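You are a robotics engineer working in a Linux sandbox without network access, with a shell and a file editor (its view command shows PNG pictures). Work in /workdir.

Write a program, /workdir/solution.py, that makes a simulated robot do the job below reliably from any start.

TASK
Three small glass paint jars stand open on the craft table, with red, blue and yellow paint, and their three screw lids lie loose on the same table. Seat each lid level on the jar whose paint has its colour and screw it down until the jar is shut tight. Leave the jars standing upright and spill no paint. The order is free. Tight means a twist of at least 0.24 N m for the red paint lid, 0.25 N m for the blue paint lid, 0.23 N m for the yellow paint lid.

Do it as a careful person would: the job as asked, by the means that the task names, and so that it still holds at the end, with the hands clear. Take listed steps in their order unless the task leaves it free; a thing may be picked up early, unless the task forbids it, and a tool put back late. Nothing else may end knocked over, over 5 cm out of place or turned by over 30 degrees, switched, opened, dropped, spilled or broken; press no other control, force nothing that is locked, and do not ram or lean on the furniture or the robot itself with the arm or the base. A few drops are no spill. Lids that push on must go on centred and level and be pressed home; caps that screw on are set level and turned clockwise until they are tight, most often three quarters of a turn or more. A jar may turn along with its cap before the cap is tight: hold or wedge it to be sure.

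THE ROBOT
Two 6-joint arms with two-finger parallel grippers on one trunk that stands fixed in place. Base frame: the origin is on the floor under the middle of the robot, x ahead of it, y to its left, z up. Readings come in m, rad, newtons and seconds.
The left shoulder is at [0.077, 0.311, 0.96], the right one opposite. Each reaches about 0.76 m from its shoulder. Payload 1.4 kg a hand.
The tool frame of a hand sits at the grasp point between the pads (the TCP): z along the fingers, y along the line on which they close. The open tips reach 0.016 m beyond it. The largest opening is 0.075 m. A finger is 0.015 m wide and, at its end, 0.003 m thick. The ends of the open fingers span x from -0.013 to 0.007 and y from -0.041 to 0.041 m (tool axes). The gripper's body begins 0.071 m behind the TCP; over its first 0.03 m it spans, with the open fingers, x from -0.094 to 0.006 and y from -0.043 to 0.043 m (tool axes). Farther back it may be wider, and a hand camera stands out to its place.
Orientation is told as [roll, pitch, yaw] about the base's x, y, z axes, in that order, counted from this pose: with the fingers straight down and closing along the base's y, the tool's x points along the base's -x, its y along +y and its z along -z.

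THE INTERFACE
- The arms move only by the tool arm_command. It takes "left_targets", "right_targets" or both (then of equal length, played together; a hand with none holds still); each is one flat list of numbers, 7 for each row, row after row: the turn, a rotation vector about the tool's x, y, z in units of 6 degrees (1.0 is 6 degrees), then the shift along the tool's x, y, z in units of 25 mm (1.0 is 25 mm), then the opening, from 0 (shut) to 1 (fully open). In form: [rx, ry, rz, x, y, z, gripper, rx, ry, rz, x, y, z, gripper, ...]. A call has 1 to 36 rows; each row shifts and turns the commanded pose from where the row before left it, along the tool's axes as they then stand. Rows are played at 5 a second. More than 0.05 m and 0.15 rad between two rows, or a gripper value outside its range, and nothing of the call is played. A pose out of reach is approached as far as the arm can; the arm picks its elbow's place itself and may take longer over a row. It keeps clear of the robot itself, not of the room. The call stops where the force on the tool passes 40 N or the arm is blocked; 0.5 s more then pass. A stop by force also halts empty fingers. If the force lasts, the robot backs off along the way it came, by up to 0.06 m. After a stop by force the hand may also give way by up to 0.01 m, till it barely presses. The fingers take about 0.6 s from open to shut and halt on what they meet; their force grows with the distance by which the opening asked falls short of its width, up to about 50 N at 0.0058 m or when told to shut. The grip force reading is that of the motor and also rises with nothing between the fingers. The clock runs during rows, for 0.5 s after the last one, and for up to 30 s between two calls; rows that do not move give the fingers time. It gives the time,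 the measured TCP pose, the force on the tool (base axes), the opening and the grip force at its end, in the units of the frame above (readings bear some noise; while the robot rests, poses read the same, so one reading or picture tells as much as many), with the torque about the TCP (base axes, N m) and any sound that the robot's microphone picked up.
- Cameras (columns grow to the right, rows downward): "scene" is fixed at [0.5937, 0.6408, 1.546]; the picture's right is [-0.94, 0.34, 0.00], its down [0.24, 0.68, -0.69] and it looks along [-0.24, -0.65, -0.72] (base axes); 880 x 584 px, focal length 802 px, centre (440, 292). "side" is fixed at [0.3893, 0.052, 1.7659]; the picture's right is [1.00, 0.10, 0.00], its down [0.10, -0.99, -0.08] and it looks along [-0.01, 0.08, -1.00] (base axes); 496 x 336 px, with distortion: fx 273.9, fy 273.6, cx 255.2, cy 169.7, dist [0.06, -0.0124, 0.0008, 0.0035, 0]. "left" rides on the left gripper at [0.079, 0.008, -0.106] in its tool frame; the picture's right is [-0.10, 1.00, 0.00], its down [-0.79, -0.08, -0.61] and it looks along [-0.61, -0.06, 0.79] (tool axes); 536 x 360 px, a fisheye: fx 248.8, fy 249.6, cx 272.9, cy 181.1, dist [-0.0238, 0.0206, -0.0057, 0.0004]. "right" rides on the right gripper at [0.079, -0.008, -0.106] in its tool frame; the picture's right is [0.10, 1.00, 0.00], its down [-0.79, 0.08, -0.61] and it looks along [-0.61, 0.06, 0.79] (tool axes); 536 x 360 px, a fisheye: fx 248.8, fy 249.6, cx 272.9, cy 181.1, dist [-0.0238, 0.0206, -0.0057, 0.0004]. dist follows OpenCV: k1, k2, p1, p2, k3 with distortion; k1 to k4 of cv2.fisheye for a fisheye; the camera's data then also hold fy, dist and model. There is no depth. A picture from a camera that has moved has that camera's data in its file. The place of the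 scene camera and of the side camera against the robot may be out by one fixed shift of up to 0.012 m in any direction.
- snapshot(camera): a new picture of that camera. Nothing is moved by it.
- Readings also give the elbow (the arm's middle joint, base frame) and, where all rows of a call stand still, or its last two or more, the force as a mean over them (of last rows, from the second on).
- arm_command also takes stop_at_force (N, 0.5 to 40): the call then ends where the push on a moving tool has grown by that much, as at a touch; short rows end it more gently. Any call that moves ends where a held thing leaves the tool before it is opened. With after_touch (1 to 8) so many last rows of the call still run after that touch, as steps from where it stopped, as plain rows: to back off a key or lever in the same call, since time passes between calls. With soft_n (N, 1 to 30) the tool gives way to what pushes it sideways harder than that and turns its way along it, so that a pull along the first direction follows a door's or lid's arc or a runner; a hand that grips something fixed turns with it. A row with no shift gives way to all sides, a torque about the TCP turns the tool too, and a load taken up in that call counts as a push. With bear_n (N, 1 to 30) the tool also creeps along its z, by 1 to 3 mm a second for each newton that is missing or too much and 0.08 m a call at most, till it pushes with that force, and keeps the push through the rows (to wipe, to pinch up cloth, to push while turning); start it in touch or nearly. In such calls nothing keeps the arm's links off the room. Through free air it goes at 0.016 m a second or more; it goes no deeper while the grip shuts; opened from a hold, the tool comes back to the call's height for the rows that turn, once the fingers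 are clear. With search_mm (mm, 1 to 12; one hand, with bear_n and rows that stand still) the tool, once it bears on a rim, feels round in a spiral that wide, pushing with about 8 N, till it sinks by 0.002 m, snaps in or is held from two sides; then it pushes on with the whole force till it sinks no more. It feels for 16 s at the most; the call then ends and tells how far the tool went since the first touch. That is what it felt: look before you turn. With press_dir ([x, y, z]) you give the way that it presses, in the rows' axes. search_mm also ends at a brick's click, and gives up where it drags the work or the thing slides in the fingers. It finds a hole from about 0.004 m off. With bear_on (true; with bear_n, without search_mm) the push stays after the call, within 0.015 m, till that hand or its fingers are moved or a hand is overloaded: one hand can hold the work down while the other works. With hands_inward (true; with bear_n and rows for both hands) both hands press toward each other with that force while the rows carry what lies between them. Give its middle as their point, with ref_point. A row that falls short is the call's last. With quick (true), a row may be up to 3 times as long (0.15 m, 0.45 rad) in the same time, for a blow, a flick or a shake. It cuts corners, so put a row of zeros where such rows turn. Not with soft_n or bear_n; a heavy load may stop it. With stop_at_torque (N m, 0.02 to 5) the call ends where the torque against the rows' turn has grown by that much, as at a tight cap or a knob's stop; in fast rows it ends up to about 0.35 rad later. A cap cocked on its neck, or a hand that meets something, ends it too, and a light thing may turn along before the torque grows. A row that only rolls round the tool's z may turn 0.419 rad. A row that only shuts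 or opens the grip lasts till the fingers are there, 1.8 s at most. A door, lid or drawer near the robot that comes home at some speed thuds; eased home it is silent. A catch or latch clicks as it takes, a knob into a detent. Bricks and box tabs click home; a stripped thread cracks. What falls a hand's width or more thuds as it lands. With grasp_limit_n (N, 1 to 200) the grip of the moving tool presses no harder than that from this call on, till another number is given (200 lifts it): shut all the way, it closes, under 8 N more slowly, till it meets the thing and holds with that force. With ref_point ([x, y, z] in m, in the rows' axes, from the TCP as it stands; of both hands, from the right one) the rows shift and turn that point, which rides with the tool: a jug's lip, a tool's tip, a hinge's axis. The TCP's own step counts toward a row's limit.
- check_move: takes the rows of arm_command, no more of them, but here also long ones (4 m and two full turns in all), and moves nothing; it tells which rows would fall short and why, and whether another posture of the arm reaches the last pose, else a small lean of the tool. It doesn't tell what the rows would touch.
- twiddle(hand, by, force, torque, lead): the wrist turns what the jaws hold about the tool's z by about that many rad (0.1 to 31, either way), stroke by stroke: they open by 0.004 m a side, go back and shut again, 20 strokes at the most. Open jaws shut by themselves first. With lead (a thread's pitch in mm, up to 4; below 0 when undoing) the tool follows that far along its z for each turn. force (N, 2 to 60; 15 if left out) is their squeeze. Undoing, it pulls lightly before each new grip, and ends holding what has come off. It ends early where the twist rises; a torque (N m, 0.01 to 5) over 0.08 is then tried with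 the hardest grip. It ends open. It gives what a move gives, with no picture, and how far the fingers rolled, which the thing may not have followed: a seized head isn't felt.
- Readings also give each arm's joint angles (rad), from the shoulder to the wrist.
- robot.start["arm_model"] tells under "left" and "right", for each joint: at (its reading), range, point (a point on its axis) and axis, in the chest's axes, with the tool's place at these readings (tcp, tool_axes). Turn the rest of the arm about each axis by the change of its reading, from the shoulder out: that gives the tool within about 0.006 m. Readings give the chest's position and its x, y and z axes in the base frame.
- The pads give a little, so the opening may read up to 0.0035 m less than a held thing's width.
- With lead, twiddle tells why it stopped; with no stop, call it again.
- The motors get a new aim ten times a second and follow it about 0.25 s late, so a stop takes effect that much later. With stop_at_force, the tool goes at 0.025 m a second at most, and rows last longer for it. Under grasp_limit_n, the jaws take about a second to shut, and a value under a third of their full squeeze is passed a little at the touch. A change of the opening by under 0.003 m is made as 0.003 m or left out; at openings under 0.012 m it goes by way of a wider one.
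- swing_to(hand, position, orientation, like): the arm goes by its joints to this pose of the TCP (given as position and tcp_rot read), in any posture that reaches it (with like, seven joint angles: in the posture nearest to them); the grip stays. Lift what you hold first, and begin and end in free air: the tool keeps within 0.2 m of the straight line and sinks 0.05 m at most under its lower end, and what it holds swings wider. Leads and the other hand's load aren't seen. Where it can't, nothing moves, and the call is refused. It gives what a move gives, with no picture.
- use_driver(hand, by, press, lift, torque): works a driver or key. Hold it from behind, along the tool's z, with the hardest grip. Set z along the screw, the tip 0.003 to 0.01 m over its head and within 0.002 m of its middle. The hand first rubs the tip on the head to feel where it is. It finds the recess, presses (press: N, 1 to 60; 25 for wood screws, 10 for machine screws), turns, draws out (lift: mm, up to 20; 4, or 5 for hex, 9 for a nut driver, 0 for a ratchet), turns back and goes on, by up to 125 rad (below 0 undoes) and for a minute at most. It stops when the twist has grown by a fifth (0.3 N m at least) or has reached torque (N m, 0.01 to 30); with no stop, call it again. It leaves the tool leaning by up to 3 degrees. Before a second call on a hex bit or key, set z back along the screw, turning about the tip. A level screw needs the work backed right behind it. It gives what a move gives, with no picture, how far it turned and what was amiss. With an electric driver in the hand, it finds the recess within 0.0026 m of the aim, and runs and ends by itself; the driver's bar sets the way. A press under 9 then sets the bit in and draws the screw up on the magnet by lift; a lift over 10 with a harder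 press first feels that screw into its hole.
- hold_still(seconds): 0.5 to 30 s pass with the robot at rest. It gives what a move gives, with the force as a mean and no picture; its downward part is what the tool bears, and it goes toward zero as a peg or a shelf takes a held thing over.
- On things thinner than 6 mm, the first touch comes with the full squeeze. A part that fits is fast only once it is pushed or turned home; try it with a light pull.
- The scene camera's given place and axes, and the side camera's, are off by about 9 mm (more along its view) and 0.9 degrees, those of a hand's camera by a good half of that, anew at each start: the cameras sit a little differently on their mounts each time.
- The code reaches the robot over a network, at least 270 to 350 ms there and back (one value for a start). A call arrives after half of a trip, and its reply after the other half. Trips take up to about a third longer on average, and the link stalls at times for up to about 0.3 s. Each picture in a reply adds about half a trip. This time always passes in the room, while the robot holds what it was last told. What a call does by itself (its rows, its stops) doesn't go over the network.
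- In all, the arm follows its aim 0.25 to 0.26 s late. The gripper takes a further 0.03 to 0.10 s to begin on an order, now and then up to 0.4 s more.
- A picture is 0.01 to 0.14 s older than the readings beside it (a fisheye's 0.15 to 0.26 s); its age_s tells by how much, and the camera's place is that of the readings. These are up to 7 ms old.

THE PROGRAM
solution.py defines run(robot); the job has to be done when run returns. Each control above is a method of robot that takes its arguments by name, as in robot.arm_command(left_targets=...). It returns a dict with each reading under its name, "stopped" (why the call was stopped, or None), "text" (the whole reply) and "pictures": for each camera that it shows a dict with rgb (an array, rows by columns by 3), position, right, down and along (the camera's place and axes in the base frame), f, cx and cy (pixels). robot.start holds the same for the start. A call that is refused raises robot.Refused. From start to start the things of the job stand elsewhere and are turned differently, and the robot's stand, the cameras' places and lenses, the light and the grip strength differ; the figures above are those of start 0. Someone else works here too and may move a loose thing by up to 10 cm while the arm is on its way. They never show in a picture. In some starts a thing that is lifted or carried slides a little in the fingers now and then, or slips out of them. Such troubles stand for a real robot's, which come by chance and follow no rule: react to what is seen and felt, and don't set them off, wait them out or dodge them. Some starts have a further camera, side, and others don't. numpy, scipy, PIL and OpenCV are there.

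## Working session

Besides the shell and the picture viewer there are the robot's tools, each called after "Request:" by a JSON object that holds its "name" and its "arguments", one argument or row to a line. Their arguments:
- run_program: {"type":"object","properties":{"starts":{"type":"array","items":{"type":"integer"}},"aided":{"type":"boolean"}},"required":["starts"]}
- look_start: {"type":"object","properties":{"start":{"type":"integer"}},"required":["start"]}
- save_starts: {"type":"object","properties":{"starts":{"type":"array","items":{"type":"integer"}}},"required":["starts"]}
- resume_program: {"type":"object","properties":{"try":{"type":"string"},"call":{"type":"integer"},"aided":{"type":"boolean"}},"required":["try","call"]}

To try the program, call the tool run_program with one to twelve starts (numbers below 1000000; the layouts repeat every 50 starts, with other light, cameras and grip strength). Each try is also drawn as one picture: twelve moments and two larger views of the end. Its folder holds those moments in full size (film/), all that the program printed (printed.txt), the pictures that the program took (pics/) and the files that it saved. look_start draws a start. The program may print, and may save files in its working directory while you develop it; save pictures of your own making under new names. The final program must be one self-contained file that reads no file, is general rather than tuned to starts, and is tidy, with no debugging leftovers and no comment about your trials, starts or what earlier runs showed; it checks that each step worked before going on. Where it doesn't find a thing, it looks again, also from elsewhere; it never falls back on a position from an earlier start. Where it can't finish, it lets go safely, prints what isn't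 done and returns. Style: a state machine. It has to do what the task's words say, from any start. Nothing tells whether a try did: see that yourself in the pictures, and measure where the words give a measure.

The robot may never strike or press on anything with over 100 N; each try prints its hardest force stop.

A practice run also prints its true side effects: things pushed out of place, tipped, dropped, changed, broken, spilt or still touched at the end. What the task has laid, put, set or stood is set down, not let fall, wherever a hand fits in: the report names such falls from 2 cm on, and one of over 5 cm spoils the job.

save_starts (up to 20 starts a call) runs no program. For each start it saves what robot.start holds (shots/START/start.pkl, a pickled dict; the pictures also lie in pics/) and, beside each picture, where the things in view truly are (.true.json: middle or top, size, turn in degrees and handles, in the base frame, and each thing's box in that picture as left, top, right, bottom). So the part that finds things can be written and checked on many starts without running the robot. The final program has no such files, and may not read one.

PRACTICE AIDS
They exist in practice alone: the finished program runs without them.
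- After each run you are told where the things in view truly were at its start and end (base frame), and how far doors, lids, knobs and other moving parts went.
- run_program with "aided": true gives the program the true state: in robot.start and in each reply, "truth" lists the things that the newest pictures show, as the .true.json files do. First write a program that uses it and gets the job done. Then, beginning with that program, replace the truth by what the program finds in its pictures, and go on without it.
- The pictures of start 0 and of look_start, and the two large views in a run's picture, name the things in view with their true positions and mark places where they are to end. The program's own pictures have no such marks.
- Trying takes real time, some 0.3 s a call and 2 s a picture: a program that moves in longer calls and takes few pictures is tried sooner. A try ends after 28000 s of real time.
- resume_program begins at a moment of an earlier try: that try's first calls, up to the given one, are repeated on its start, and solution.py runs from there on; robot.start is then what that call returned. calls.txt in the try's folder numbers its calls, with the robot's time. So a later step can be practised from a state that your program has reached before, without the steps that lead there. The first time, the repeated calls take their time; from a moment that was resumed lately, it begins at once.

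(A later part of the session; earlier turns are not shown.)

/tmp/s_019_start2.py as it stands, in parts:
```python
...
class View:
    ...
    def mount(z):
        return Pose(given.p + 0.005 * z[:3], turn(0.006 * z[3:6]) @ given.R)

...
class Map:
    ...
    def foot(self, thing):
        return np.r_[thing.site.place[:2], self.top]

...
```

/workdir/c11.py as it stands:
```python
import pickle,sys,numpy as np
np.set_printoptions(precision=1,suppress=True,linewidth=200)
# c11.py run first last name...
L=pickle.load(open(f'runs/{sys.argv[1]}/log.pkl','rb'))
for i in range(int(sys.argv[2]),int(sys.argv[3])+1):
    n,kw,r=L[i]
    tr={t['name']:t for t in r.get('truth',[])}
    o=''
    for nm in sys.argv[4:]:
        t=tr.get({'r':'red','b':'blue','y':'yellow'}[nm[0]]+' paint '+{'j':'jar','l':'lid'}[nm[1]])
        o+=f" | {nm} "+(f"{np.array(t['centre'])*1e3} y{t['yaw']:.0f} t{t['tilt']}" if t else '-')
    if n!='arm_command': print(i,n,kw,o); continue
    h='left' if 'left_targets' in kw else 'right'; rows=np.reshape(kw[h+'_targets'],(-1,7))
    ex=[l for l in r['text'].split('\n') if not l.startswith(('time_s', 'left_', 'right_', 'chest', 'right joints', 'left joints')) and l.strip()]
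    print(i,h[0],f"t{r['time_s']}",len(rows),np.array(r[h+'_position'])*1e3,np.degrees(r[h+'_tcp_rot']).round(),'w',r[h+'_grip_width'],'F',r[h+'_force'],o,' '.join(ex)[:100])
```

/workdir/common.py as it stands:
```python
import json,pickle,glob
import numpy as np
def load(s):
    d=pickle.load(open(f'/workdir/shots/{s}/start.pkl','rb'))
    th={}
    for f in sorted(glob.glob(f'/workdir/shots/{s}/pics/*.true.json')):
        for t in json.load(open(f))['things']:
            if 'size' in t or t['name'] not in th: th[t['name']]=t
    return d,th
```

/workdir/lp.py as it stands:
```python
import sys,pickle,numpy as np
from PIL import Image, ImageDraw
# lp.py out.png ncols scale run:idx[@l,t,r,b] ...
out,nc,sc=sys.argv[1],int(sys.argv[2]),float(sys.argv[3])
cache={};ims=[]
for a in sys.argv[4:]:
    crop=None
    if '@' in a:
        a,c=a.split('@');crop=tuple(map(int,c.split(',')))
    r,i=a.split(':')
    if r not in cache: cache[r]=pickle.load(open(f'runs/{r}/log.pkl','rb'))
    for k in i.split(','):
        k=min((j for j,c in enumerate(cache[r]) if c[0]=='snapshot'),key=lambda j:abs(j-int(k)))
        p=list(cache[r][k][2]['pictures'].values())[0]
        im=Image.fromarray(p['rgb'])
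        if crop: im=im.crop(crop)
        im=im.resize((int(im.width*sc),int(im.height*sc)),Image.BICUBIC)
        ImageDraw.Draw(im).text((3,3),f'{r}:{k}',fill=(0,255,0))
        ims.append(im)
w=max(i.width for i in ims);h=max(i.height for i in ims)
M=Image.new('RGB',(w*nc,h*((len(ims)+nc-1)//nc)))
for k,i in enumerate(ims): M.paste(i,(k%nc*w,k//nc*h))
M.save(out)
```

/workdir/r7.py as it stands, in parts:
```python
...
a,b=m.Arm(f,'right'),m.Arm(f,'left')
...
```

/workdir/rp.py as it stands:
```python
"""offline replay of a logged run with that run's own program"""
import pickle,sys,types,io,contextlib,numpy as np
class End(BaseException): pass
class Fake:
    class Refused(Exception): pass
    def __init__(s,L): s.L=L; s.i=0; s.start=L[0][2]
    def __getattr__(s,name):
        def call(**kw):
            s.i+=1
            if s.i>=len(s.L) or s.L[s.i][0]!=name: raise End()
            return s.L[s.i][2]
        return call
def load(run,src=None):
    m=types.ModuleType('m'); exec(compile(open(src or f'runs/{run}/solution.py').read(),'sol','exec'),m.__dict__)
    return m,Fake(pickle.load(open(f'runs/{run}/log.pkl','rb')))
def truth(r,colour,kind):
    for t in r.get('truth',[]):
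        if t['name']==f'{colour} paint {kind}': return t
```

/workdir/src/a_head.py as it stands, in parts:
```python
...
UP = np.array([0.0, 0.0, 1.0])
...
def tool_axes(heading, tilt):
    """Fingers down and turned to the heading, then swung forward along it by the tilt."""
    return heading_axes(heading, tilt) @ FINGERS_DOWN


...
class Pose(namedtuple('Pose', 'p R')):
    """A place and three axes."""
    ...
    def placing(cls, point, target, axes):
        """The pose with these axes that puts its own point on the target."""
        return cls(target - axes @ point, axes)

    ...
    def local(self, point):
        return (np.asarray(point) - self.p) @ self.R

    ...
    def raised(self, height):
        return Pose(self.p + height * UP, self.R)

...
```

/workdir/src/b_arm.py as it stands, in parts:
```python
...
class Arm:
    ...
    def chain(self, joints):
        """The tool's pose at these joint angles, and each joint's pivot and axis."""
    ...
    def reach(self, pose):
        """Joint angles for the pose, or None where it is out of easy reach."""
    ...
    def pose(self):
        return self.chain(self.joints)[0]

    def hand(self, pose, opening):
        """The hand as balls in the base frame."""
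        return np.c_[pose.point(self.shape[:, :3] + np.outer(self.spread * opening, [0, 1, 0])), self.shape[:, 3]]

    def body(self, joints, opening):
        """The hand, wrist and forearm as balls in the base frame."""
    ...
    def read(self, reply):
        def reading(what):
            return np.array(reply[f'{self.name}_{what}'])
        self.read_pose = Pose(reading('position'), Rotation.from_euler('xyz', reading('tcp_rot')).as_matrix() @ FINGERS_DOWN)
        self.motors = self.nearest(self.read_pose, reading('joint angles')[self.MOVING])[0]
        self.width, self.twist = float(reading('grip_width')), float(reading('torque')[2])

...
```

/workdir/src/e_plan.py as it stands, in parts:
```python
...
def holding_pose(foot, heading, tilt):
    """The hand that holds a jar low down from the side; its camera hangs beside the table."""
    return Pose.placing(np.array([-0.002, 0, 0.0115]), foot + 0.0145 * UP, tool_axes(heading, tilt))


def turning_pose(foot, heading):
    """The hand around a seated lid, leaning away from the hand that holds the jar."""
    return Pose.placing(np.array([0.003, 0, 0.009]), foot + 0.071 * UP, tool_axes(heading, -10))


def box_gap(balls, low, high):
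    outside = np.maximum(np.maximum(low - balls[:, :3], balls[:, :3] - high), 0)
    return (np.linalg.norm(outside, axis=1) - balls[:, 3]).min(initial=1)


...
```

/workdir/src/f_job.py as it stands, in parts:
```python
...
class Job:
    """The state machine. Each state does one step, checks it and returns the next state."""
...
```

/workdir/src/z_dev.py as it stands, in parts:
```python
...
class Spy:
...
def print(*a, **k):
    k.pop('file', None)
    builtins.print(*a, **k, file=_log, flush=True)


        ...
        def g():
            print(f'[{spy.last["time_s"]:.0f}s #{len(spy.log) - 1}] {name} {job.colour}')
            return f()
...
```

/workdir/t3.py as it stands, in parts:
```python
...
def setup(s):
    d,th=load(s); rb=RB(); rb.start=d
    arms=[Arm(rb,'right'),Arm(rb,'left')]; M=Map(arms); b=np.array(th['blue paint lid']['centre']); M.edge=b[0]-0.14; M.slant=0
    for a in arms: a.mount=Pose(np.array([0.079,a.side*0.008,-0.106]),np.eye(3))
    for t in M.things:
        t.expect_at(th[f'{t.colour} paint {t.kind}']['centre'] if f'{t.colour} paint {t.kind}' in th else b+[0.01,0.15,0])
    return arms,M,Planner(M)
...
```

```bash
cd /workdir; python3 c11.py 022_start22 288 336 rj | cut -c1-210; cat > q4.py <<'E'
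import pickle,sys,glob,numpy as np
from scipy.spatial.transform import Rotation as Ro
for run in sys.argv[1:]:
    L=pickle.load(open(f'runs/{run}/log.pkl','rb')); last={}; mount={}; o=[]
    for i,(n,kw,r) in enumerate(L):
        if n=='snapshot':
            h=kw['camera']; p=r['pictures'][h]; P,R=last[h]
            loc=R.T@(np.array(p['position'])-P); ax=R.T@np.array(p['along'])
            mount.setdefault(h,(loc,ax)); d=np.linalg.norm(loc-mount[h][0])*1e3; a=np.degrees(np.linalg.norm(ax-mount[h][1]))
            if d>1 or a>0.4: o.append(f'#{i} {d:.1f}mm {a:.1f}deg age{p.get("age_s")}')
        elif 'left_position' in r:
            for h in('left','right'): last[h]=np.array(r[h+'_position']),Ro.from_euler('xyz',r[h+'_tcp_rot']).as_matrix()
    print(run,o)
E
python3 q4.py $(ls runs | grep ^022)
```

```text
288 l t536.3 3 [318.9 299.9 869.2] [ 1. -4. -5.] w 0.0644 F [0.1, 1.2, -4.3]  | rj [323. 299. 794.] y-66 t0 
289 l t537.5 2 [319.5 299.9 889.9] [ 1. -4. -5.] w 0.0644 F [-0.8, 0.0, -1.6]  | rj [323. 299. 794.] y-66 t0 
290 snapshot {'camera': 'left'}  | rj [323. 299. 794.] y-66 t0
291 l t541.9 9 [ 247.8  422.4 1022.9] [ 1.  1. -4.] w 0.0644 F [1.1, -0.7, -1.3]  | rj [323. 299. 794.] y-66 t0 
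292 r t550.0 36 [320.6 285.5 851.5] [  3. -73.  48.] w 0.075 F [-0.4, -1.4, 2.5]  | rj [323. 299. 794.] y-66 t0 
293 snapshot {'camera': 'right'}  | rj [323. 299. 794.] y-66 t0
294 r t551.6 1 [321.3 284.2 840.9] [  1. -72.  49.] w 0.075 F [-0.1, -0.7, 0.3]  | rj [323. 299. 794.] y-66 t0 
295 r t554.2 9 [322.9 287.9 779.6] [  2. -73.  48.] w 0.075 F [-2.7, -5.0, 4.2]  | rj [323. 299. 794.] y-66 t0 
296 r t555.4 1 [323.1 289.4 782.7] [  3. -74.  47.] w 0.075 F [0.7, 2.5, 1.6]  | rj [323. 299. 794.] y-66 t0 
297 r t556.8 5 [323.5 290.5 784.6] [  4. -74.  47.] w 0.075 F [-0.8, -1.8, 5.0]  | rj [323. 299. 794.] y-66 t0 right hand out of reach, approached as far as the arm can: row 3 (row 3: the arm would meet the rob
298 r t558.5 1 [323.9 290.4 784.5] [  4. -74.  46.] w 0.0512 F [-1.3, -2.5, 5.8]  | rj [320. 301. 794.] y-65 t0 the right forearm leant on something, up to 8 N
299 l t562.3 15 [321.9 300.3 876.7] [ 1. 10. 45.] w 0.0644 F [-0.8, 1.0, 0.9]  | rj [320. 301. 794.] y-65 t0 
300 snapshot {'camera': 'left'}  | rj [320. 301. 794.] y-65 t0
301 l t564.1 2 [320.2 300.8 858.3] [ 1. 10. 45.] w 0.0644 F [1.2, -0.4, 1.3]  | rj [320. 301. 794.] y-65 t0 
302 l t565.6 3 [319.9 301.8 836.9] [ 1.  9. 45.] w 0.0644 F [1.1, 0.0, 1.5]  | rj [320. 301. 794.] y-65 t0 
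303 l t567.2 4 [320.7 305.7 835.8] [-0.  8. 71.] w 0.0575 F [4.3, 2.4, 1.0]  | rj [320. 301. 794.] y-65 t0 
304 l t568.2 1 [319.8 304.3 835.7] [-0.  8. 71.] w 0.0575 F [1.8, 1.7, 2.3]  | rj [320. 301. 794.] y-65 t0 
305 l t570.3 1 [316.6 300.7 834.8] [ 0. 10. 71.] w 0.0426 F [-1.6, 2.1, 1.5]  | rj [320. 301. 794.] y-65 t0 
306 l t572.4 6 [319.  301.3 835.4] [ 1. 10. 46.] w 0.0426 F [-2.5, -0.4, -1.1]  | rj [321. 301. 794.] y-65 t0 
307 l t574.4 6 [320.8 301.  835.9] [ 1. 10. 20.] w 0.0426 F [-4.6, 1.6, -0.5]  | rj [321. 301. 794.] y-66 t1 
308 l t575.6 1 [320.8 301.8 836.3] [ 1. 10. 20.] w 0.0566 F [-3.8, 1.8, 0.1]  | rj [321. 301. 794.] y-66 t1 
309 l t578.0 8 [315.4 309.  835. ] [ 1.  7. 71.] w 0.0568 F [2.9, 4.1, 0.7]  | rj [321. 301. 794.] y-66 t0 
310 l t579.0 1 [315.5 308.6 834.7] [ 1.  7. 71.] w 0.0568 F [2.3, 4.7, 5.0]  | rj [321. 301. 794.] y-65 t0 
311 l t580.0 1 [315.4 308.3 834.9] [ 1.  8. 71.] w 0.0569 F [-1.8, 5.3, 4.3]  | rj [321. 301. 794.] y-65 t0 
312 l t582.4 1 [317.2 291.7 836.9] [-1. 12. 72.] w 0.0429 F [2.5, 2.8, 1.1]  | rj [322. 300. 794.] y-66 t0 
313 l t584.4 6 [316.5 292.5 838. ] [-1. 12. 47.] w 0.0429 F [-7.0, 0.3, -0.2]  | rj [324. 299. 794.] y-66 t0 
314 l t586.6 7 [319.1 293.7 838.4] [-2. 12. 20.] w 0.0429 F [-0.1, 2.1, -0.9]  | rj [327. 297. 794.] y-67 t1 
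315 l t587.8 1 [318.9 294.  838.5] [-1. 12. 20.] w 0.0566 F [-3.4, 2.3, 0.3]  | rj [327. 297. 794.] y-67 t0 
316 l t590.4 9 [322.  304.2 838.4] [-1.  9. 70.] w 0.0572 F [4.9, 6.6, 1.5]  | rj [329. 296. 794.] y-67 t1 
317 l t591.4 1 [321.  304.2 838.1] [-1.  9. 72.] w 0.0571 F [0.3, 7.1, 6.7]  | rj [329. 296. 794.] y-67 t1 
318 l t592.4 1 [321.2 304.1 837.9] [-1.  9. 72.] w 0.0571 F [0.7, 8.4, 7.6]  | rj [329. 296. 794.] y-67 t1 
319 l t594.8 1 [321.9 287.4 835.8] [-1. 12. 72.] w 0.0433 F [-0.7, 2.2, 2.0]  | rj [328. 297. 794.] y-67 t1 
320 l t597.1 7 [320.8 289.7 836.5] [-1. 12. 47.] w 0.0433 F [2.1, 1.3, 1.8]  | rj [328. 297. 794.] y-67 t1 
321 l t599.3 7 [320.  292.2 837. ] [-1. 12. 20.] w 0.0433 F [-3.2, 3.5, 0.4]  | rj [328. 297. 794.] y-67 t1 
322 l t600.5 1 [319.7 293.2 837. ] [-1. 11. 20.] w 0.0569 F [-0.9, 1.4, 1.3]  | rj [329. 296. 794.] y-67 t1 
323 l t603.7 9 [317.4 301.  834.7] [-1.  9. 68.] w 0.0616 F [1.8, 5.9, 4.1]  | rj [329. 297. 794.] y-67 t1 
324 l t609.5 1 [317.6 301.4 834.6] [-1.  9. 69.] w 0.0617 F [1.7, 6.7, 2.8]  | rj [329. 297. 794.] y-67 t1 
325 l t610.6 1 [318.7 298.6 835. ] [-1.  9. 71.] w 0.0749 F [0.5, 4.9, 3.3]  | rj [329. 297. 794.] y-67 t1 
326 l t612.1 3 [317.8 296.8 861.5] [ 0. 10. 73.] w 0.0747 F [-0.1, 3.0, -3.7]  | rj [331. 296. 794.] y-67 t1 
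327 l t616.9 20 [ 246.3  415.8 1016.7] [-4.  1. -3.] w 0.0747 F [2.4, -0.4, -1.2]  | rj [331. 296. 794.] y-67 t1 
328 r t618.1 1 [328.7 286.7 779.9] [  3. -74.  46.] w 0.0692 F [-0.2, -2.1, 2.8]  | rj [331. 296. 794.] y-67 t0 the right forearm leant on something, up to 6 N
329 r t620.9 10 [328.2 282.1 903.9] [  1. -72.  49.] w 0.0692 F [-0.6, 0.4, -2.7]  | rj [331. 296. 794.] y-67 t0 
330 r t624.0 6 [321.2 280.9 839.7] [  1. -72.  53.] w 0.075 F [-0.7, 1.1, 3.0]  | rj [331. 296. 794.] y-67 t0 
331 snapshot {'camera': 'right'}  | rj [331. 296. 794.] y-67 t0
332 r t625.7 1 [332.3 275.1 833. ] [  1. -72.  53.] w 0.075 F [-0.7, 1.5, 1.8]  | rj [331. 296. 794.] y-67 t0 
333 r t626.7 1 [332.3 275.7 833.8] [  2. -72.  52.] w 0.075 F [-1.1, -1.1, 2.0]  | rj [331. 296. 794.] y-67 t0 
334 r t629.1 8 [331.6 276.8 770.5] [  2. -72.  53.] w 0.075 F [-0.5, -2.3, 4.4]  | rj [331. 296. 794.] y-67 t0 
335 r t630.5 3 [333.9 278.6 764.3] [  2. -73.  52.] w 0.075 F [-1.5, -4.8, 5.0]  | rj [331. 296. 794.] y-67 t0 
336 r t632.2 1 [333.9 279.1 764.4] [  2. -74.  52.] w 0.051 F [-2.1, -5.2, 3.3]  | rj [333. 295. 794.] y-67 t0 
022_start0 ['#16 1.0mm 0.0deg age0.241', '#44 1.2mm 0.2deg age0.245']
022_start13 ['#227 4.0mm 1.3deg age0.202', '#231 2.8mm 0.8deg age0.193', '#335 5.2mm 1.6deg age0.207']
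022_start14 ['#188 1.4mm 0.1deg age0.237', '#294 1.1mm 0.1deg age0.225', '#310 2.1mm 0.4deg age0.195']
022_start15 ['#241 3.4mm 1.0deg age0.184', '#273 1.0mm 0.3deg age0.176']
022_start16 ['#54 1.0mm 0.1deg age0.19', '#222 4.4mm 0.8deg age0.207', '#274 1.0mm 0.2deg age0.176']
022_start17 ['#197 1.6mm 0.1deg age0.222', '#240 1.4mm 0.1deg age0.197']
022_start18 ['#30 1.1mm 0.1deg age0.172', '#257 1.4mm 0.3deg age0.227', '#335 1.1mm 0.2deg age0.236']
022_start19 ['#7 1.0mm 0.1deg age0.246', '#59 1.6mm 0.1deg age0.17', '#266 1.4mm 0.1deg age0.185']
022_start20 ['#135 1.0mm 0.1deg age0.221', '#253 1.1mm 0.2deg age0.17']
022_start21 ['#152 1.8mm 0.4deg age0.178', '#246 1.2mm 0.0deg age0.165']
022_start22 ['#280 1.4mm 0.1deg age0.183']
022_start30 []
```

```bash
cd /workdir; cat > q5.py <<'E'
from rp import *
import builtins
m=None
for run in sys.argv[1:]:
    m,f=load(run); job=m.Job(f); m.print=lambda *a,**k:None
    np.set_printoptions(precision=3,suppress=True,linewidth=200)
    oh=job.screw_lid
    def screw_lid():
        st=job.station; a=st.holder; P=job.plan
        b,r=a.body(a.joints,0.05),a.body(a.motors,0.05)
        def gaps(balls):
            out=np.maximum(np.maximum(P.BEAM[0]-balls[:,:3],balls[:,:3]-P.BEAM[1]),0); g=np.linalg.norm(out,axis=1)-balls[:,3]; i=g.argmin(); return f'{g[i]*1e3:.0f}@{i-len(balls)} {balls[i]}'
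        goal=m.holding_pose(job.map.foot(job.jar),st.heading,st.tilt)
        txt=[l[:60] for k in range(f.i-3,f.i+1) for l in f.L[k][2]['text'].split('\n') if 'lean' in l or 'out of reach' in l]
        builtins.print(run,f.i,a.name[0],'foot',job.map.foot(job.jar)[:2],'hd',st.heading,st.tilt,f'room {st.room*1e3:.0f} dz {(a.pose.p[2]-goal.p[2])*1e3:.0f} true',gaps(b),'read',gaps(r),len(txt),flush=True)
        return oh()
    job.screw_lid=screw_lid
    try: job.run()
    except End: pass
E
python3 q5.py 022_start22 022_start16 021_start6 > /tmp/q5a & python3 q5.py 020_start2 020_start5 022_start20 > /tmp/q5b; wait; cat /tmp/q5a /tmp/q5b; ls runs/022_start22/film
```

```text
022_start22 62 l foot [ 0.328 -0.15 ] hd -54 71 room 11 dz -3 true 25@-9 [0.203 0.036 0.892 0.042] read 22@-9 [0.197 0.035 0.893 0.042] 0
022_start22 169 r foot [0.327 0.298] hd 50 74 room 14 dz 6 true 18@-9 [0.204 0.11  0.881 0.042] read 28@-9 [0.213 0.107 0.885 0.042] 0
022_start22 298 r foot [0.324 0.298] hd 50 74 room 12 dz 14 true 19@-9 [0.198 0.111 0.889 0.042] read 28@-9 [0.206 0.109 0.893 0.042] 2
022_start22 336 r foot [0.322 0.298] hd 54 74 room 11 dz -6 true 20@-9 [0.213 0.097 0.872 0.042] read 30@-9 [0.222 0.094 0.875 0.042] 0
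022_start16 61 l foot [ 0.306 -0.24 ] hd -54 71 room 13 dz -5 true 16@-9 [ 0.191 -0.049  0.89   0.042] read 24@-9 [ 0.205 -0.04   0.888  0.042] 0
022_start16 164 r foot [0.324 0.175] hd 50 71 room 8 dz 3 true 25@-9 [ 0.195 -0.007  0.898  0.042] read 23@-9 [ 0.184 -0.002  0.902  0.042] 1
022_start16 278 r foot [0.327 0.328] hd 50 71 room 12 dz -0 true 29@-9 [0.205 0.145 0.895 0.042] read 23@-10 [0.196 0.195 0.894 0.042] 0
021_start6 63 l foot [ 0.314 -0.24 ] hd -54 71 room 11 dz -4 true 22@-9 [ 0.2   -0.051  0.89   0.042] read 23@-9 [ 0.2   -0.05   0.891  0.042] 0
021_start6 169 r foot [0.32  0.177] hd 50 71 room 7 dz 4 true 23@-9 [ 0.193 -0.005  0.897  0.042] read 23@-9 [ 0.187 -0.003  0.9    0.042] 1
021_start6 274 r foot [0.32 0.3 ] hd 50 71 room 11 dz 0 true 24@-10 [0.212 0.156 0.879 0.042] read 22@-10 [0.204 0.16  0.887 0.042] 1
020_start2 61 l foot [ 0.319 -0.208] hd -54 71 room 10 dz 0 true 24@-9 [ 0.201 -0.019  0.893  0.042] read 23@-9 [ 0.197 -0.018  0.894  0.042] 1
020_start2 167 r foot [0.311 0.238] hd 54 71 room 10 dz 3 true 22@-9 [0.195 0.049 0.895 0.042] read 23@-10 [0.205 0.092 0.886 0.042] 1
020_start2 277 r foot [0.335 0.329] hd 42 71 room 14 dz -4 true 20@-10 [0.212 0.202 0.872 0.042] read 22@-10 [0.206 0.207 0.884 0.042] 0
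020_start5 63 l foot [ 0.32  -0.209] hd -50 71 room 11 dz -1 true 21@-9 [ 0.195 -0.027  0.894  0.042] read 23@-9 [ 0.195 -0.025  0.896  0.042] 1
020_start5 167 r foot [0.317 0.178] hd 54 71 room 9 dz 2 true 23@-9 [ 0.196 -0.01   0.895  0.042] read 23@-9 [ 0.196 -0.011  0.895  0.042] 1
020_start5 275 r foot [0.313 0.332] hd 54 71 room 13 dz -3 true 22@-9 [0.2   0.142 0.89  0.042] read 25@-9 [0.2   0.142 0.893 0.042] 0
022_start20 60 l foot [ 0.378 -0.21 ] hd -50 82 room 16 dz -4 true 34@-9 [ 0.233 -0.016  0.842  0.042] read 32@-9 [ 0.231 -0.015  0.842  0.042] 0
022_start20 165 l foot [ 0.383 -0.329] hd -42 82 room 18 dz -5 true 31@-9 [ 0.23  -0.147  0.841  0.042] read 29@-9 [ 0.228 -0.149  0.846  0.042] 0
022_start20 271 r foot [0.377 0.149] hd 50 82 room 16 dz -4 true 28@-9 [ 0.227 -0.041  0.842  0.042] read 26@-9 [ 0.225 -0.04   0.842  0.042] 0
00_0s.png
01_28s.png
02_73s.png
03_95s.png
04_138s.png
05_173s.png
06_245s.png
07_307s.png
08_426s.png
09_526s.png
10_685s.png
11_741s.png
```

```bash
cd /workdir; python3 c11.py 022_start22 163 176 bj | cut -c1-200; python3 - <<'E'
from PIL import Image
ims=[Image.open(f'/workdir/runs/022_start22/film/{n}') for n in ('04_138s.png','07_307s.png')]
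print(ims[0].size)
w,h=ims[0].size
o=Image.new('RGB',(2*w,h)); [o.paste(im,(i*w,0)) for i,im in enumerate(ims)]; o.save('/tmp/a.png')
E
python3 lp.py /tmp/b.png 3 1.1 022_start22:293,300,331,338,165,171
```

```text
163 r t324.5 36 [325.2 286.7 849.6] [  1. -73.  49.] w 0.0746 F [-0.5, -2.2, 4.2]  | bj [327. 297. 794.] y-114 t0 
164 snapshot {'camera': 'right'}  | bj [327. 297. 794.] y-114 t0
165 r t326.2 1 [325.6 284.4 840.4] [  1. -73.  49.] w 0.0746 F [-1.5, -2.7, 3.7]  | bj [327. 297. 794.] y-114 t0 
166 r t327.2 1 [327.5 282.6 838.3] [  1. -72.  49.] w 0.0746 F [0.8, 3.7, 0.9]  | bj [327. 297. 794.] y-114 t0 
167 r t329.8 9 [329.3 284.  775. ] [  1. -72.  49.] w 0.0746 F [-3.0, -2.9, 2.9]  | bj [327. 297. 794.] y-114 t0 
168 r t331.2 3 [332.4 287.1 775.7] [  2. -74.  48.] w 0.0746 F [-0.6, -1.5, 2.6]  | bj [327. 297. 794.] y-114 t0 
169 r t332.9 1 [332.1 287.6 775.9] [  3. -74.  48.] w 0.0501 F [-2.3, -3.0, 4.9]  | bj [327. 297. 794.] y-114 t0 
170 l t336.7 15 [325.1 299.3 877.1] [ 0.  9. 45.] w 0.0637 F [0.2, 1.1, 0.7]  | bj [327. 297. 794.] y-114 t0 
171 snapshot {'camera': 'left'}  | bj [327. 297. 794.] y-114 t0
172 l t338.5 2 [326.  299.  857.7] [ 0.  9. 45.] w 0.0637 F [-0.5, -0.6, 1.1]  | bj [327. 297. 794.] y-114 t0 
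173 l t339.9 3 [327.1 298.5 837. ] [ 0.  9. 45.] w 0.0637 F [-0.4, 1.2, 3.0]  | bj [327. 297. 794.] y-114 t0 
174 l t341.6 4 [325.  298.3 835.1] [ 0.  9. 71.] w 0.0567 F [0.6, 0.7, 0.1]  | bj [327. 297. 794.] y-114 t0 
175 l t343.7 1 [324.4 298.7 835.3] [-0.  9. 72.] w 0.043 F [4.0, 0.2, 0.6]  | bj [327. 297. 794.] y-114 t0 
176 l t346.2 6 [326.5 298.1 835.7] [ 0. 10. 46.] w 0.043 F [1.4, -1.1, -0.2]  | bj [328. 297. 794.] y-114 t0 
(640, 400)
```

View /tmp/a.png

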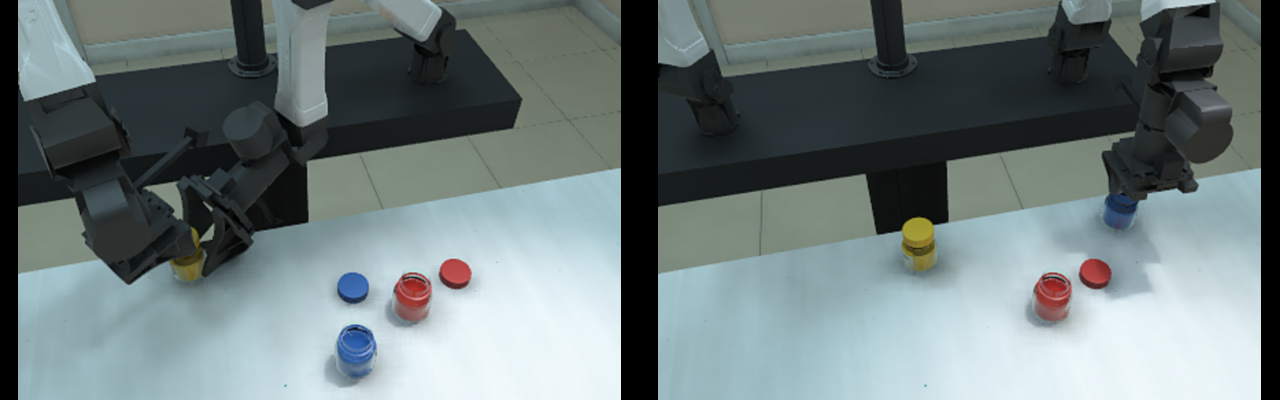

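View /tmp/b.png

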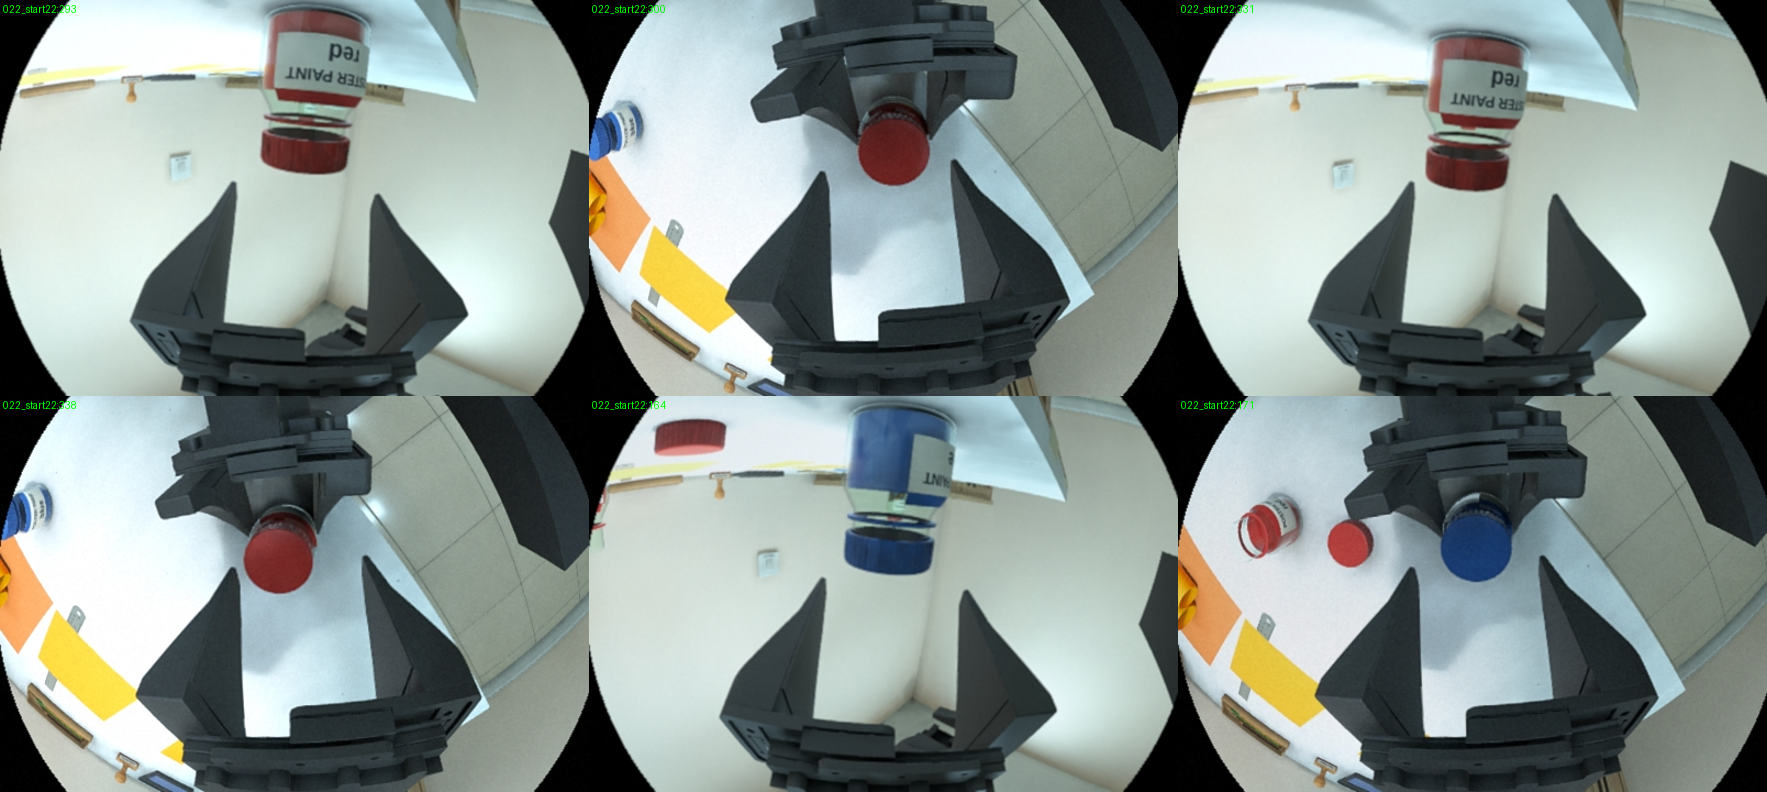

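```bash
cd /workdir; cat r7.py; cat > q6.py <<'E'
exec(open('t3.py').read().split("if __name__")[0])
arms,M,P=setup(22); H,T=arms
foot=np.array([0.324,0.298,0.76])
def gap(a,b):
    d=np.linalg.norm(a[:,None,:3]-b[None,:,:3],axis=2)-a[:,None,3]-b[None,:,3]; i,j=np.unravel_index(d.argmin(),d.shape); return d[i,j],a[i],b[j]
for lean in (-10,-14):
  for tilt,dz in ((82,0),(74,0),(74,0.006),(74,0.014),(71,0),(68,0),(65,0),(62,0)):
    hp=holding_pose(foot,50,tilt).raised(dz); o=''
    for sw in (-26,-20,0,20,26):
        tp=Pose.placing(np.array([0.003, 0, 0.009]), foot + 0.071 * UP, tool_axes(50+sw, lean))
        g=gap(H.hand(hp,0.051),T.hand(tp,0.057)); o+=f' {g[0]*1e3:5.1f}'
    j=H.reach(hp); piv=H.chain(j)[1][3]
    print(lean,tilt,dz,o,hp.local(g[1][:3]),tp.local(g[2][:3]),'pivot',piv,round(np.hypot(piv[0]-0.157,max(piv[2]-0.843,0))*1e3))
print(H.pivots,H.axes,H.rest)
E
python3 q6.py
```

```text
from rp import *
m,f=load('017_start1','solution.py')
a,b=m.Arm(f,'right'),m.Arm(f,'left')
foot=np.array([0.32,-0.3,0.76])
for tilt in (82,78,74,71):
    H=b.hand(m.holding_pose(foot,-50,tilt).raised(-0.0055),0.051); o=f'tilt {tilt} low {((H[:,2]-H[:,3])[H[:,3]<0.0036].min()-0.76)*1e3:.1f}: '
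    for sw in (0,20,26,35):
        T=a.hand(m.turning_pose(foot,-50+sw),m.STROKE_OPENING)
        o+=f'{(np.linalg.norm(T[:,None,:3]-H[None,:,:3],axis=2)-T[:,None,3]-H[None,:,3]).min()*1e3:5.1f} '
    print(o)
-10 82 0    9.0  10.9  18.4  10.9   9.0 [-0.04   0.032 -0.024] [0.005 0.03  0.014] pivot [0.192 0.098 0.852] 36
-10 74 0    2.4   3.9  12.9   3.9   2.4 [-0.04   0.032 -0.024] [0.005 0.03  0.014] pivot [0.199 0.109 0.886] 60
-10 74 0.006    1.1   2.8   9.1   2.8   1.1 [-0.04   0.032 -0.024] [0.005 0.03  0.014] pivot [0.199 0.109 0.892] 64
-10 74 0.014   -2.6  -2.9   6.3  -2.9  -2.6 [-0.033  0.03  -0.014] [0.005 0.03  0.014] pivot [0.199 0.109 0.9  ] 70
-10 71 0    0.2   1.4  10.2   1.4   0.2 [-0.04   0.032 -0.024] [0.005 0.03  0.014] pivot [0.202 0.114 0.898] 71
-10 68 0   -1.5  -1.0   7.5  -1.0  -1.5 [-0.04   0.032 -0.024] [0.005 0.03  0.014] pivot [0.206 0.12  0.909] 82
-10 65 0   -2.8  -3.0   4.8  -3.0  -2.8 [-0.04   0.032 -0.024] [0.    0.03  0.014] pivot [0.21  0.126 0.921] 94
-10 62 0   -5.4  -4.0   2.1  -4.0  -5.4 [-0.056  0.034 -0.037] [ 0.003  0.032 -0.005] pivot [0.214 0.132 0.932] 105
-14 82 0    8.9  10.8  18.3  10.8   8.9 [-0.04   0.032 -0.024] [0.005 0.03  0.014] pivot [0.192 0.098 0.852] 36
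-14 74 0    2.3   3.8  12.6   3.8   2.3 [-0.04   0.032 -0.024] [0.005 0.03  0.014] pivot [0.199 0.109 0.886] 60
-14 74 0.006    1.0   2.6   9.0   2.6   1.0 [-0.04   0.032 -0.024] [0.005 0.03  0.014] pivot [0.199 0.109 0.892] 64
-14 74 0.014   -2.4  -3.0   6.2  -3.0  -2.4 [-0.033  0.03  -0.014] [0.005 0.03  0.014] pivot [0.199 0.109 0.9  ] 70
-14 71 0    0.2   1.3   9.9   1.3   0.2 [-0.04   0.032 -0.024] [0.005 0.03  0.014] pivot [0.202 0.114 0.898] 71
-14 68 0   -1.4  -1.1   7.2  -1.1  -1.4 [-0.04   0.032 -0.024] [0.005 0.03  0.014] pivot [0.206 0.12  0.909] 82
-14 65 0   -2.9  -2.9   4.5  -2.9  -2.9 [-0.04   0.032 -0.024] [0.    0.03  0.014] pivot [0.21  0.126 0.921] 94
-14 62 0   -5.0  -3.8   1.8  -3.8  -5.0 [-0.056  0.034 -0.037] [ 0.003  0.032 -0.005] pivot [0.214 0.132 0.932] 105
[[ 0.06  -0.3    0.919]
 [ 0.074 -0.286  0.96 ]
 [ 0.13  -0.233  1.213]
 [ 0.31  -0.057  1.225]
 [ 0.338 -0.03   1.151]
 [ 0.31  -0.057  1.116]] [[ 0.     0.     1.   ]
 [-0.697  0.717  0.   ]
 [-0.697  0.717  0.   ]
 [-0.697  0.717  0.   ]
 [-0.717 -0.697  0.002]
 [ 0.003 -0.006 -1.   ]] [0.771 0.295 1.466 1.382 1.578 0.768]
```

```bash
cd /workdir; cat > q7.py <<'E'
exec(open('t3.py').read().split("if __name__")[0])
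arms,M,P=setup(22); H,T=arms
for t in M.things: t.site=None
M.edge=0.27
def table(pose):
    balls=H.hand(pose,0.075); low = balls[(balls[:, 2] - balls[:, 3] < M.top + 0.005) & (balls[:, 3] > 0.005)]; low[:,0]-=M.edge
    return box_gap(low, np.array([0, -2, 0]), np.array([2, 2, M.top + 0.005]))
for tilt in (74,71,69):
  for depth in (0.04,0.05,0.06):
    print('tilt',tilt,'depth',depth)
    for y in (0.12,0.18,0.24,0.30,0.34):
        o=f'  y{y}'
        for hd in (38,42,46,50,54,58,62):
            foot=np.array([0.27+depth,y,0.76]); hp=holding_pose(foot,hd,tilt); j=H.reach(hp)
            ok=all(T.reach(turning_pose(foot,hd+s)) is not None for s in(-26,26))
            if j is None: o+='      --     '; continue
            piv=H.chain(j)[1][3]; b=H.body(j,0.075)
            o+=f' {hd}:{np.hypot(piv[0]-0.157,max(piv[2]-0.843,0))*1e3:3.0f}/{box_gap(b[:-12],*P.BEAM)*1e3:2.0f}/{table(hp)*1e3:2.0f}{" " if ok else "x"}'
        print(o)
E
python3 q7.py
```

```text
tilt 74 depth 0.04
  y0.12 38: 44/ 2/56  42: 44/ 8/49  46: 44/14/41  50: 46/22/33  54: 49/30/24  58: 53/39/15  62: 58/49/ 6 
  y0.18 38: 45/ 2/56  42: 45/ 8/49  46: 46/14/41  50: 48/22/33  54: 52/30/24  58: 56/39/15  62: 61/49/ 6 
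  y0.24 38: 46/ 2/56  42: 47/ 8/49  46: 48/14/41  50: 50/22/33  54: 54/30/24  58: 59/39/15  62: 65/49/ 6 
  y0.3 38: 47/ 2/56  42: 48/ 8/49  46: 49/14/41  50: 52/22/33  54: 56/30/24  58: 61/39/15  62: 67/49/ 6 
  y0.34 38: 48/ 2/56  42: 48/ 8/49  46: 50/14/41  50: 53/22/33  54: 57/30/24  58: 62/39/15  62: 69/49/ 6 
tilt 74 depth 0.05
  y0.12 38: 45/10/46  42: 46/16/39  46: 47/23/31  50: 50/31/23  54: 54/40/14  58: 58/49/ 5  62: 64/58/-4 
  y0.18 38: 47/10/46  42: 48/16/39  46: 50/23/31  50: 53/31/23  54: 57/40/14  58: 62/49/ 5  62: 68/58/-4 
  y0.24 38: 48/10/46  42: 50/16/39  46: 52/23/31  50: 55/31/23  54: 60/40/14  58: 65/49/ 5  62: 71/58/-4 
  y0.3 38: 50/10/46  42: 51/16/39  46: 54/23/31  50: 57/31/23  54: 62/40/14  58: 68/49/ 5  62: 74/58/-4 
  y0.34 38: 51/10/46  42: 52/16/39  46: 55/23/31  50: 59/31/23  54: 63/40/14  58: 69/49/ 5  62: 76/58/-4 
tilt 74 depth 0.06
  y0.12 38: 47/19/36  42: 49/25/29  46: 51/33/21  50: 55/41/13  54: 59/49/ 4  58: 65/58/-5  62: 71/68/-14 
  y0.18 38: 50/19/36  42: 52/25/29  46: 54/33/21  50: 58/41/13  54: 63/49/ 4  58: 69/58/-5  62: 75/68/-14 
  y0.24 38: 52/19/36  42: 54/25/29  46: 57/33/21  50: 61/41/13  54: 66/49/ 4  58: 72/58/-5  62: 79/68/-14 
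  y0.3 38: 54/19/36  42: 56/25/29  46: 59/33/21  50: 63/41/13  54: 69/49/ 4  58: 75/58/-5  62: 82/68/-14 
  y0.34 38: 55/19/36  42: 57/25/29  46: 60/33/21  50: 65/41/13  54: 70/49/ 4  58: 76/58/-5  62: 83/68/-14 
tilt 71 depth 0.04
  y0.12 38: 57/11/58  42: 56/16/51  46: 57/22/43  50: 58/29/34  54: 61/36/26  58: 64/45/16  62: 69/53/ 7 
  y0.18 38: 58/11/58  42: 58/16/51  46: 59/22/43  50: 61/29/34  54: 63/36/26  58: 67/45/16  62: 72/53/ 7 
  y0.24 38: 59/11/58  42: 59/16/51  46: 60/22/43  50: 62/29/34  54: 66/36/26  58: 70/45/16  62: 75/53/ 7 
  y0.3 38: 60/11/58  42: 61/16/51  46: 62/22/43  50: 64/29/34  54: 67/36/26  58: 72/45/16  62: 77/53/ 7 
  y0.34 38: 61/11/58  42: 61/16/51  46: 63/22/43  50: 65/29/34  54: 68/36/26  58: 73/45/16  62: 78/53/ 7 
tilt 71 depth 0.05
  y0.12 38: 58/18/48  42: 58/24/41  46: 60/30/33  50: 62/38/24  54: 65/45/16  58: 69/54/ 6  62: 74/63/-3 
  y0.18 38: 60/18/48  42: 60/24/41  46: 62/30/33  50: 65/38/24  54: 68/45/16  58: 73/54/ 6  62: 78/63/-3 
  y0.24 38: 61/18/48  42: 62/24/41  46: 64/30/33  50: 67/38/24  54: 71/45/16  58: 75/54/ 6  62: 81/63/-3 
  y0.3 38: 63/18/48  42: 64/24/41  46: 66/30/33  50: 69/38/24  54: 73/45/16  58: 78/54/ 6  62: 83/63/-3 
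  y0.34 38: 64/18/48  42: 65/24/41  46: 67/30/33  50: 70/38/24  54: 74/45/16  58: 79/54/ 6  62: 85/63/-3 
tilt 71 depth 0.06
  y0.12 38: 60/26/38  42: 61/32/31  46: 63/39/23  50: 66/47/14  54: 70/55/ 6  58: 75/63/-4  62: 81/72/-13 
  y0.18 38: 63/26/38  42: 64/32/31  46: 66/39/23  50: 70/47/14  54: 74/55/ 6  58: 79/63/-4  62: 84/72/-13 
  y0.24 38: 65/26/38  42: 66/32/31  46: 69/39/23  50: 72/47/14  54: 77/55/ 6  58: 82/63/-4  62: 88/72/-13 
  y0.3 38: 66/26/38  42: 68/32/31  46: 71/39/23  50: 74/47/14  54: 79/55/ 6  58: 84/63/-4  62: 90/72/-13 
  y0.34 38: 67/26/38  42: 69/32/31  46: 72/39/23  50: 76/47/14  54: 80/55/ 6  58: 86/63/-4  62: 92/72/-13 
tilt 69 depth 0.04
  y0.12 38: 65/17/59  42: 65/21/52  46: 65/27/44  50: 66/34/35  54: 69/41/26  58: 72/49/17  62: 76/57/ 8 
  y0.18 38: 66/17/59  42: 66/21/52  46: 67/27/44  50: 69/34/35  54: 71/41/26  58: 75/49/17  62: 79/57/ 8 
  y0.24 38: 68/17/59  42: 68/21/52  46: 69/27/44  50: 70/34/35  54: 73/41/26  58: 77/49/17  62: 82/57/ 8 
  y0.3 38: 69/17/59  42: 69/21/52  46: 70/27/44  50: 72/34/35  54: 75/41/26  58: 79/49/17  62: 84/57/ 8 
  y0.34 38: 70/17/59  42: 70/21/52  46: 71/27/44  50: 73/34/35  54: 76/41/26  58: 80/49/17  62: 85/57/ 8 
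tilt 69 depth 0.05
  y0.12 38: 66/24/49  42: 67/29/42  46: 68/35/34  50: 70/42/25  54: 73/50/16  58: 77/58/ 7  62: 82/66/-2 
  y0.18 38: 68/24/49  42: 69/29/42  46: 70/35/34  50: 73/42/25  54: 76/50/16  58: 80/58/ 7  62: 85/66/-2 
  y0.24 38: 70/24/49  42: 71/29/42  46: 72/35/34  50: 75/42/25  54: 78/50/16  58: 83/58/ 7  62: 88/66/-2 
  y0.3 38: 71/24/49  42: 72/29/42  46: 74/35/34  50: 77/42/25  54: 80/50/16  58: 85/58/ 7  62: 90/66/-2 
  y0.34 38: 72/24/49  42: 73/29/42  46: 75/35/34  50: 78/42/25  54: 81/50/16  58: 86/58/ 7  62: 91/66/-2 
tilt 69 depth 0.06
  y0.12 38: 69/32/39  42: 70/37/32  46: 72/44/24  50: 74/51/15  54: 78/59/ 6  58: 82/67/-3  62: 88/76/-12 
  y0.18 38: 71/32/39  42: 72/37/32  46: 74/44/24  50: 77/51/15  54: 81/59/ 6  58: 86/67/-3  62: 91/76/-12 
  y0.24 38: 73/32/39  42: 74/37/32  46: 77/44/24  50: 80/51/15  54: 84/59/ 6  58: 89/67/-3  62: 94/76/-12 
  y0.3 38: 75/32/39  42: 76/37/32  46: 79/44/24  50: 82/51/15  54: 86/59/ 6  58: 91/67/-3  62: 97/76/-12 
  y0.34 38: 76/32/39  42: 77/37/32  46: 80/44/24  50: 83/51/15  54: 87/59/ 6  58: 92/67/-3  62: 98/76/-12 
```

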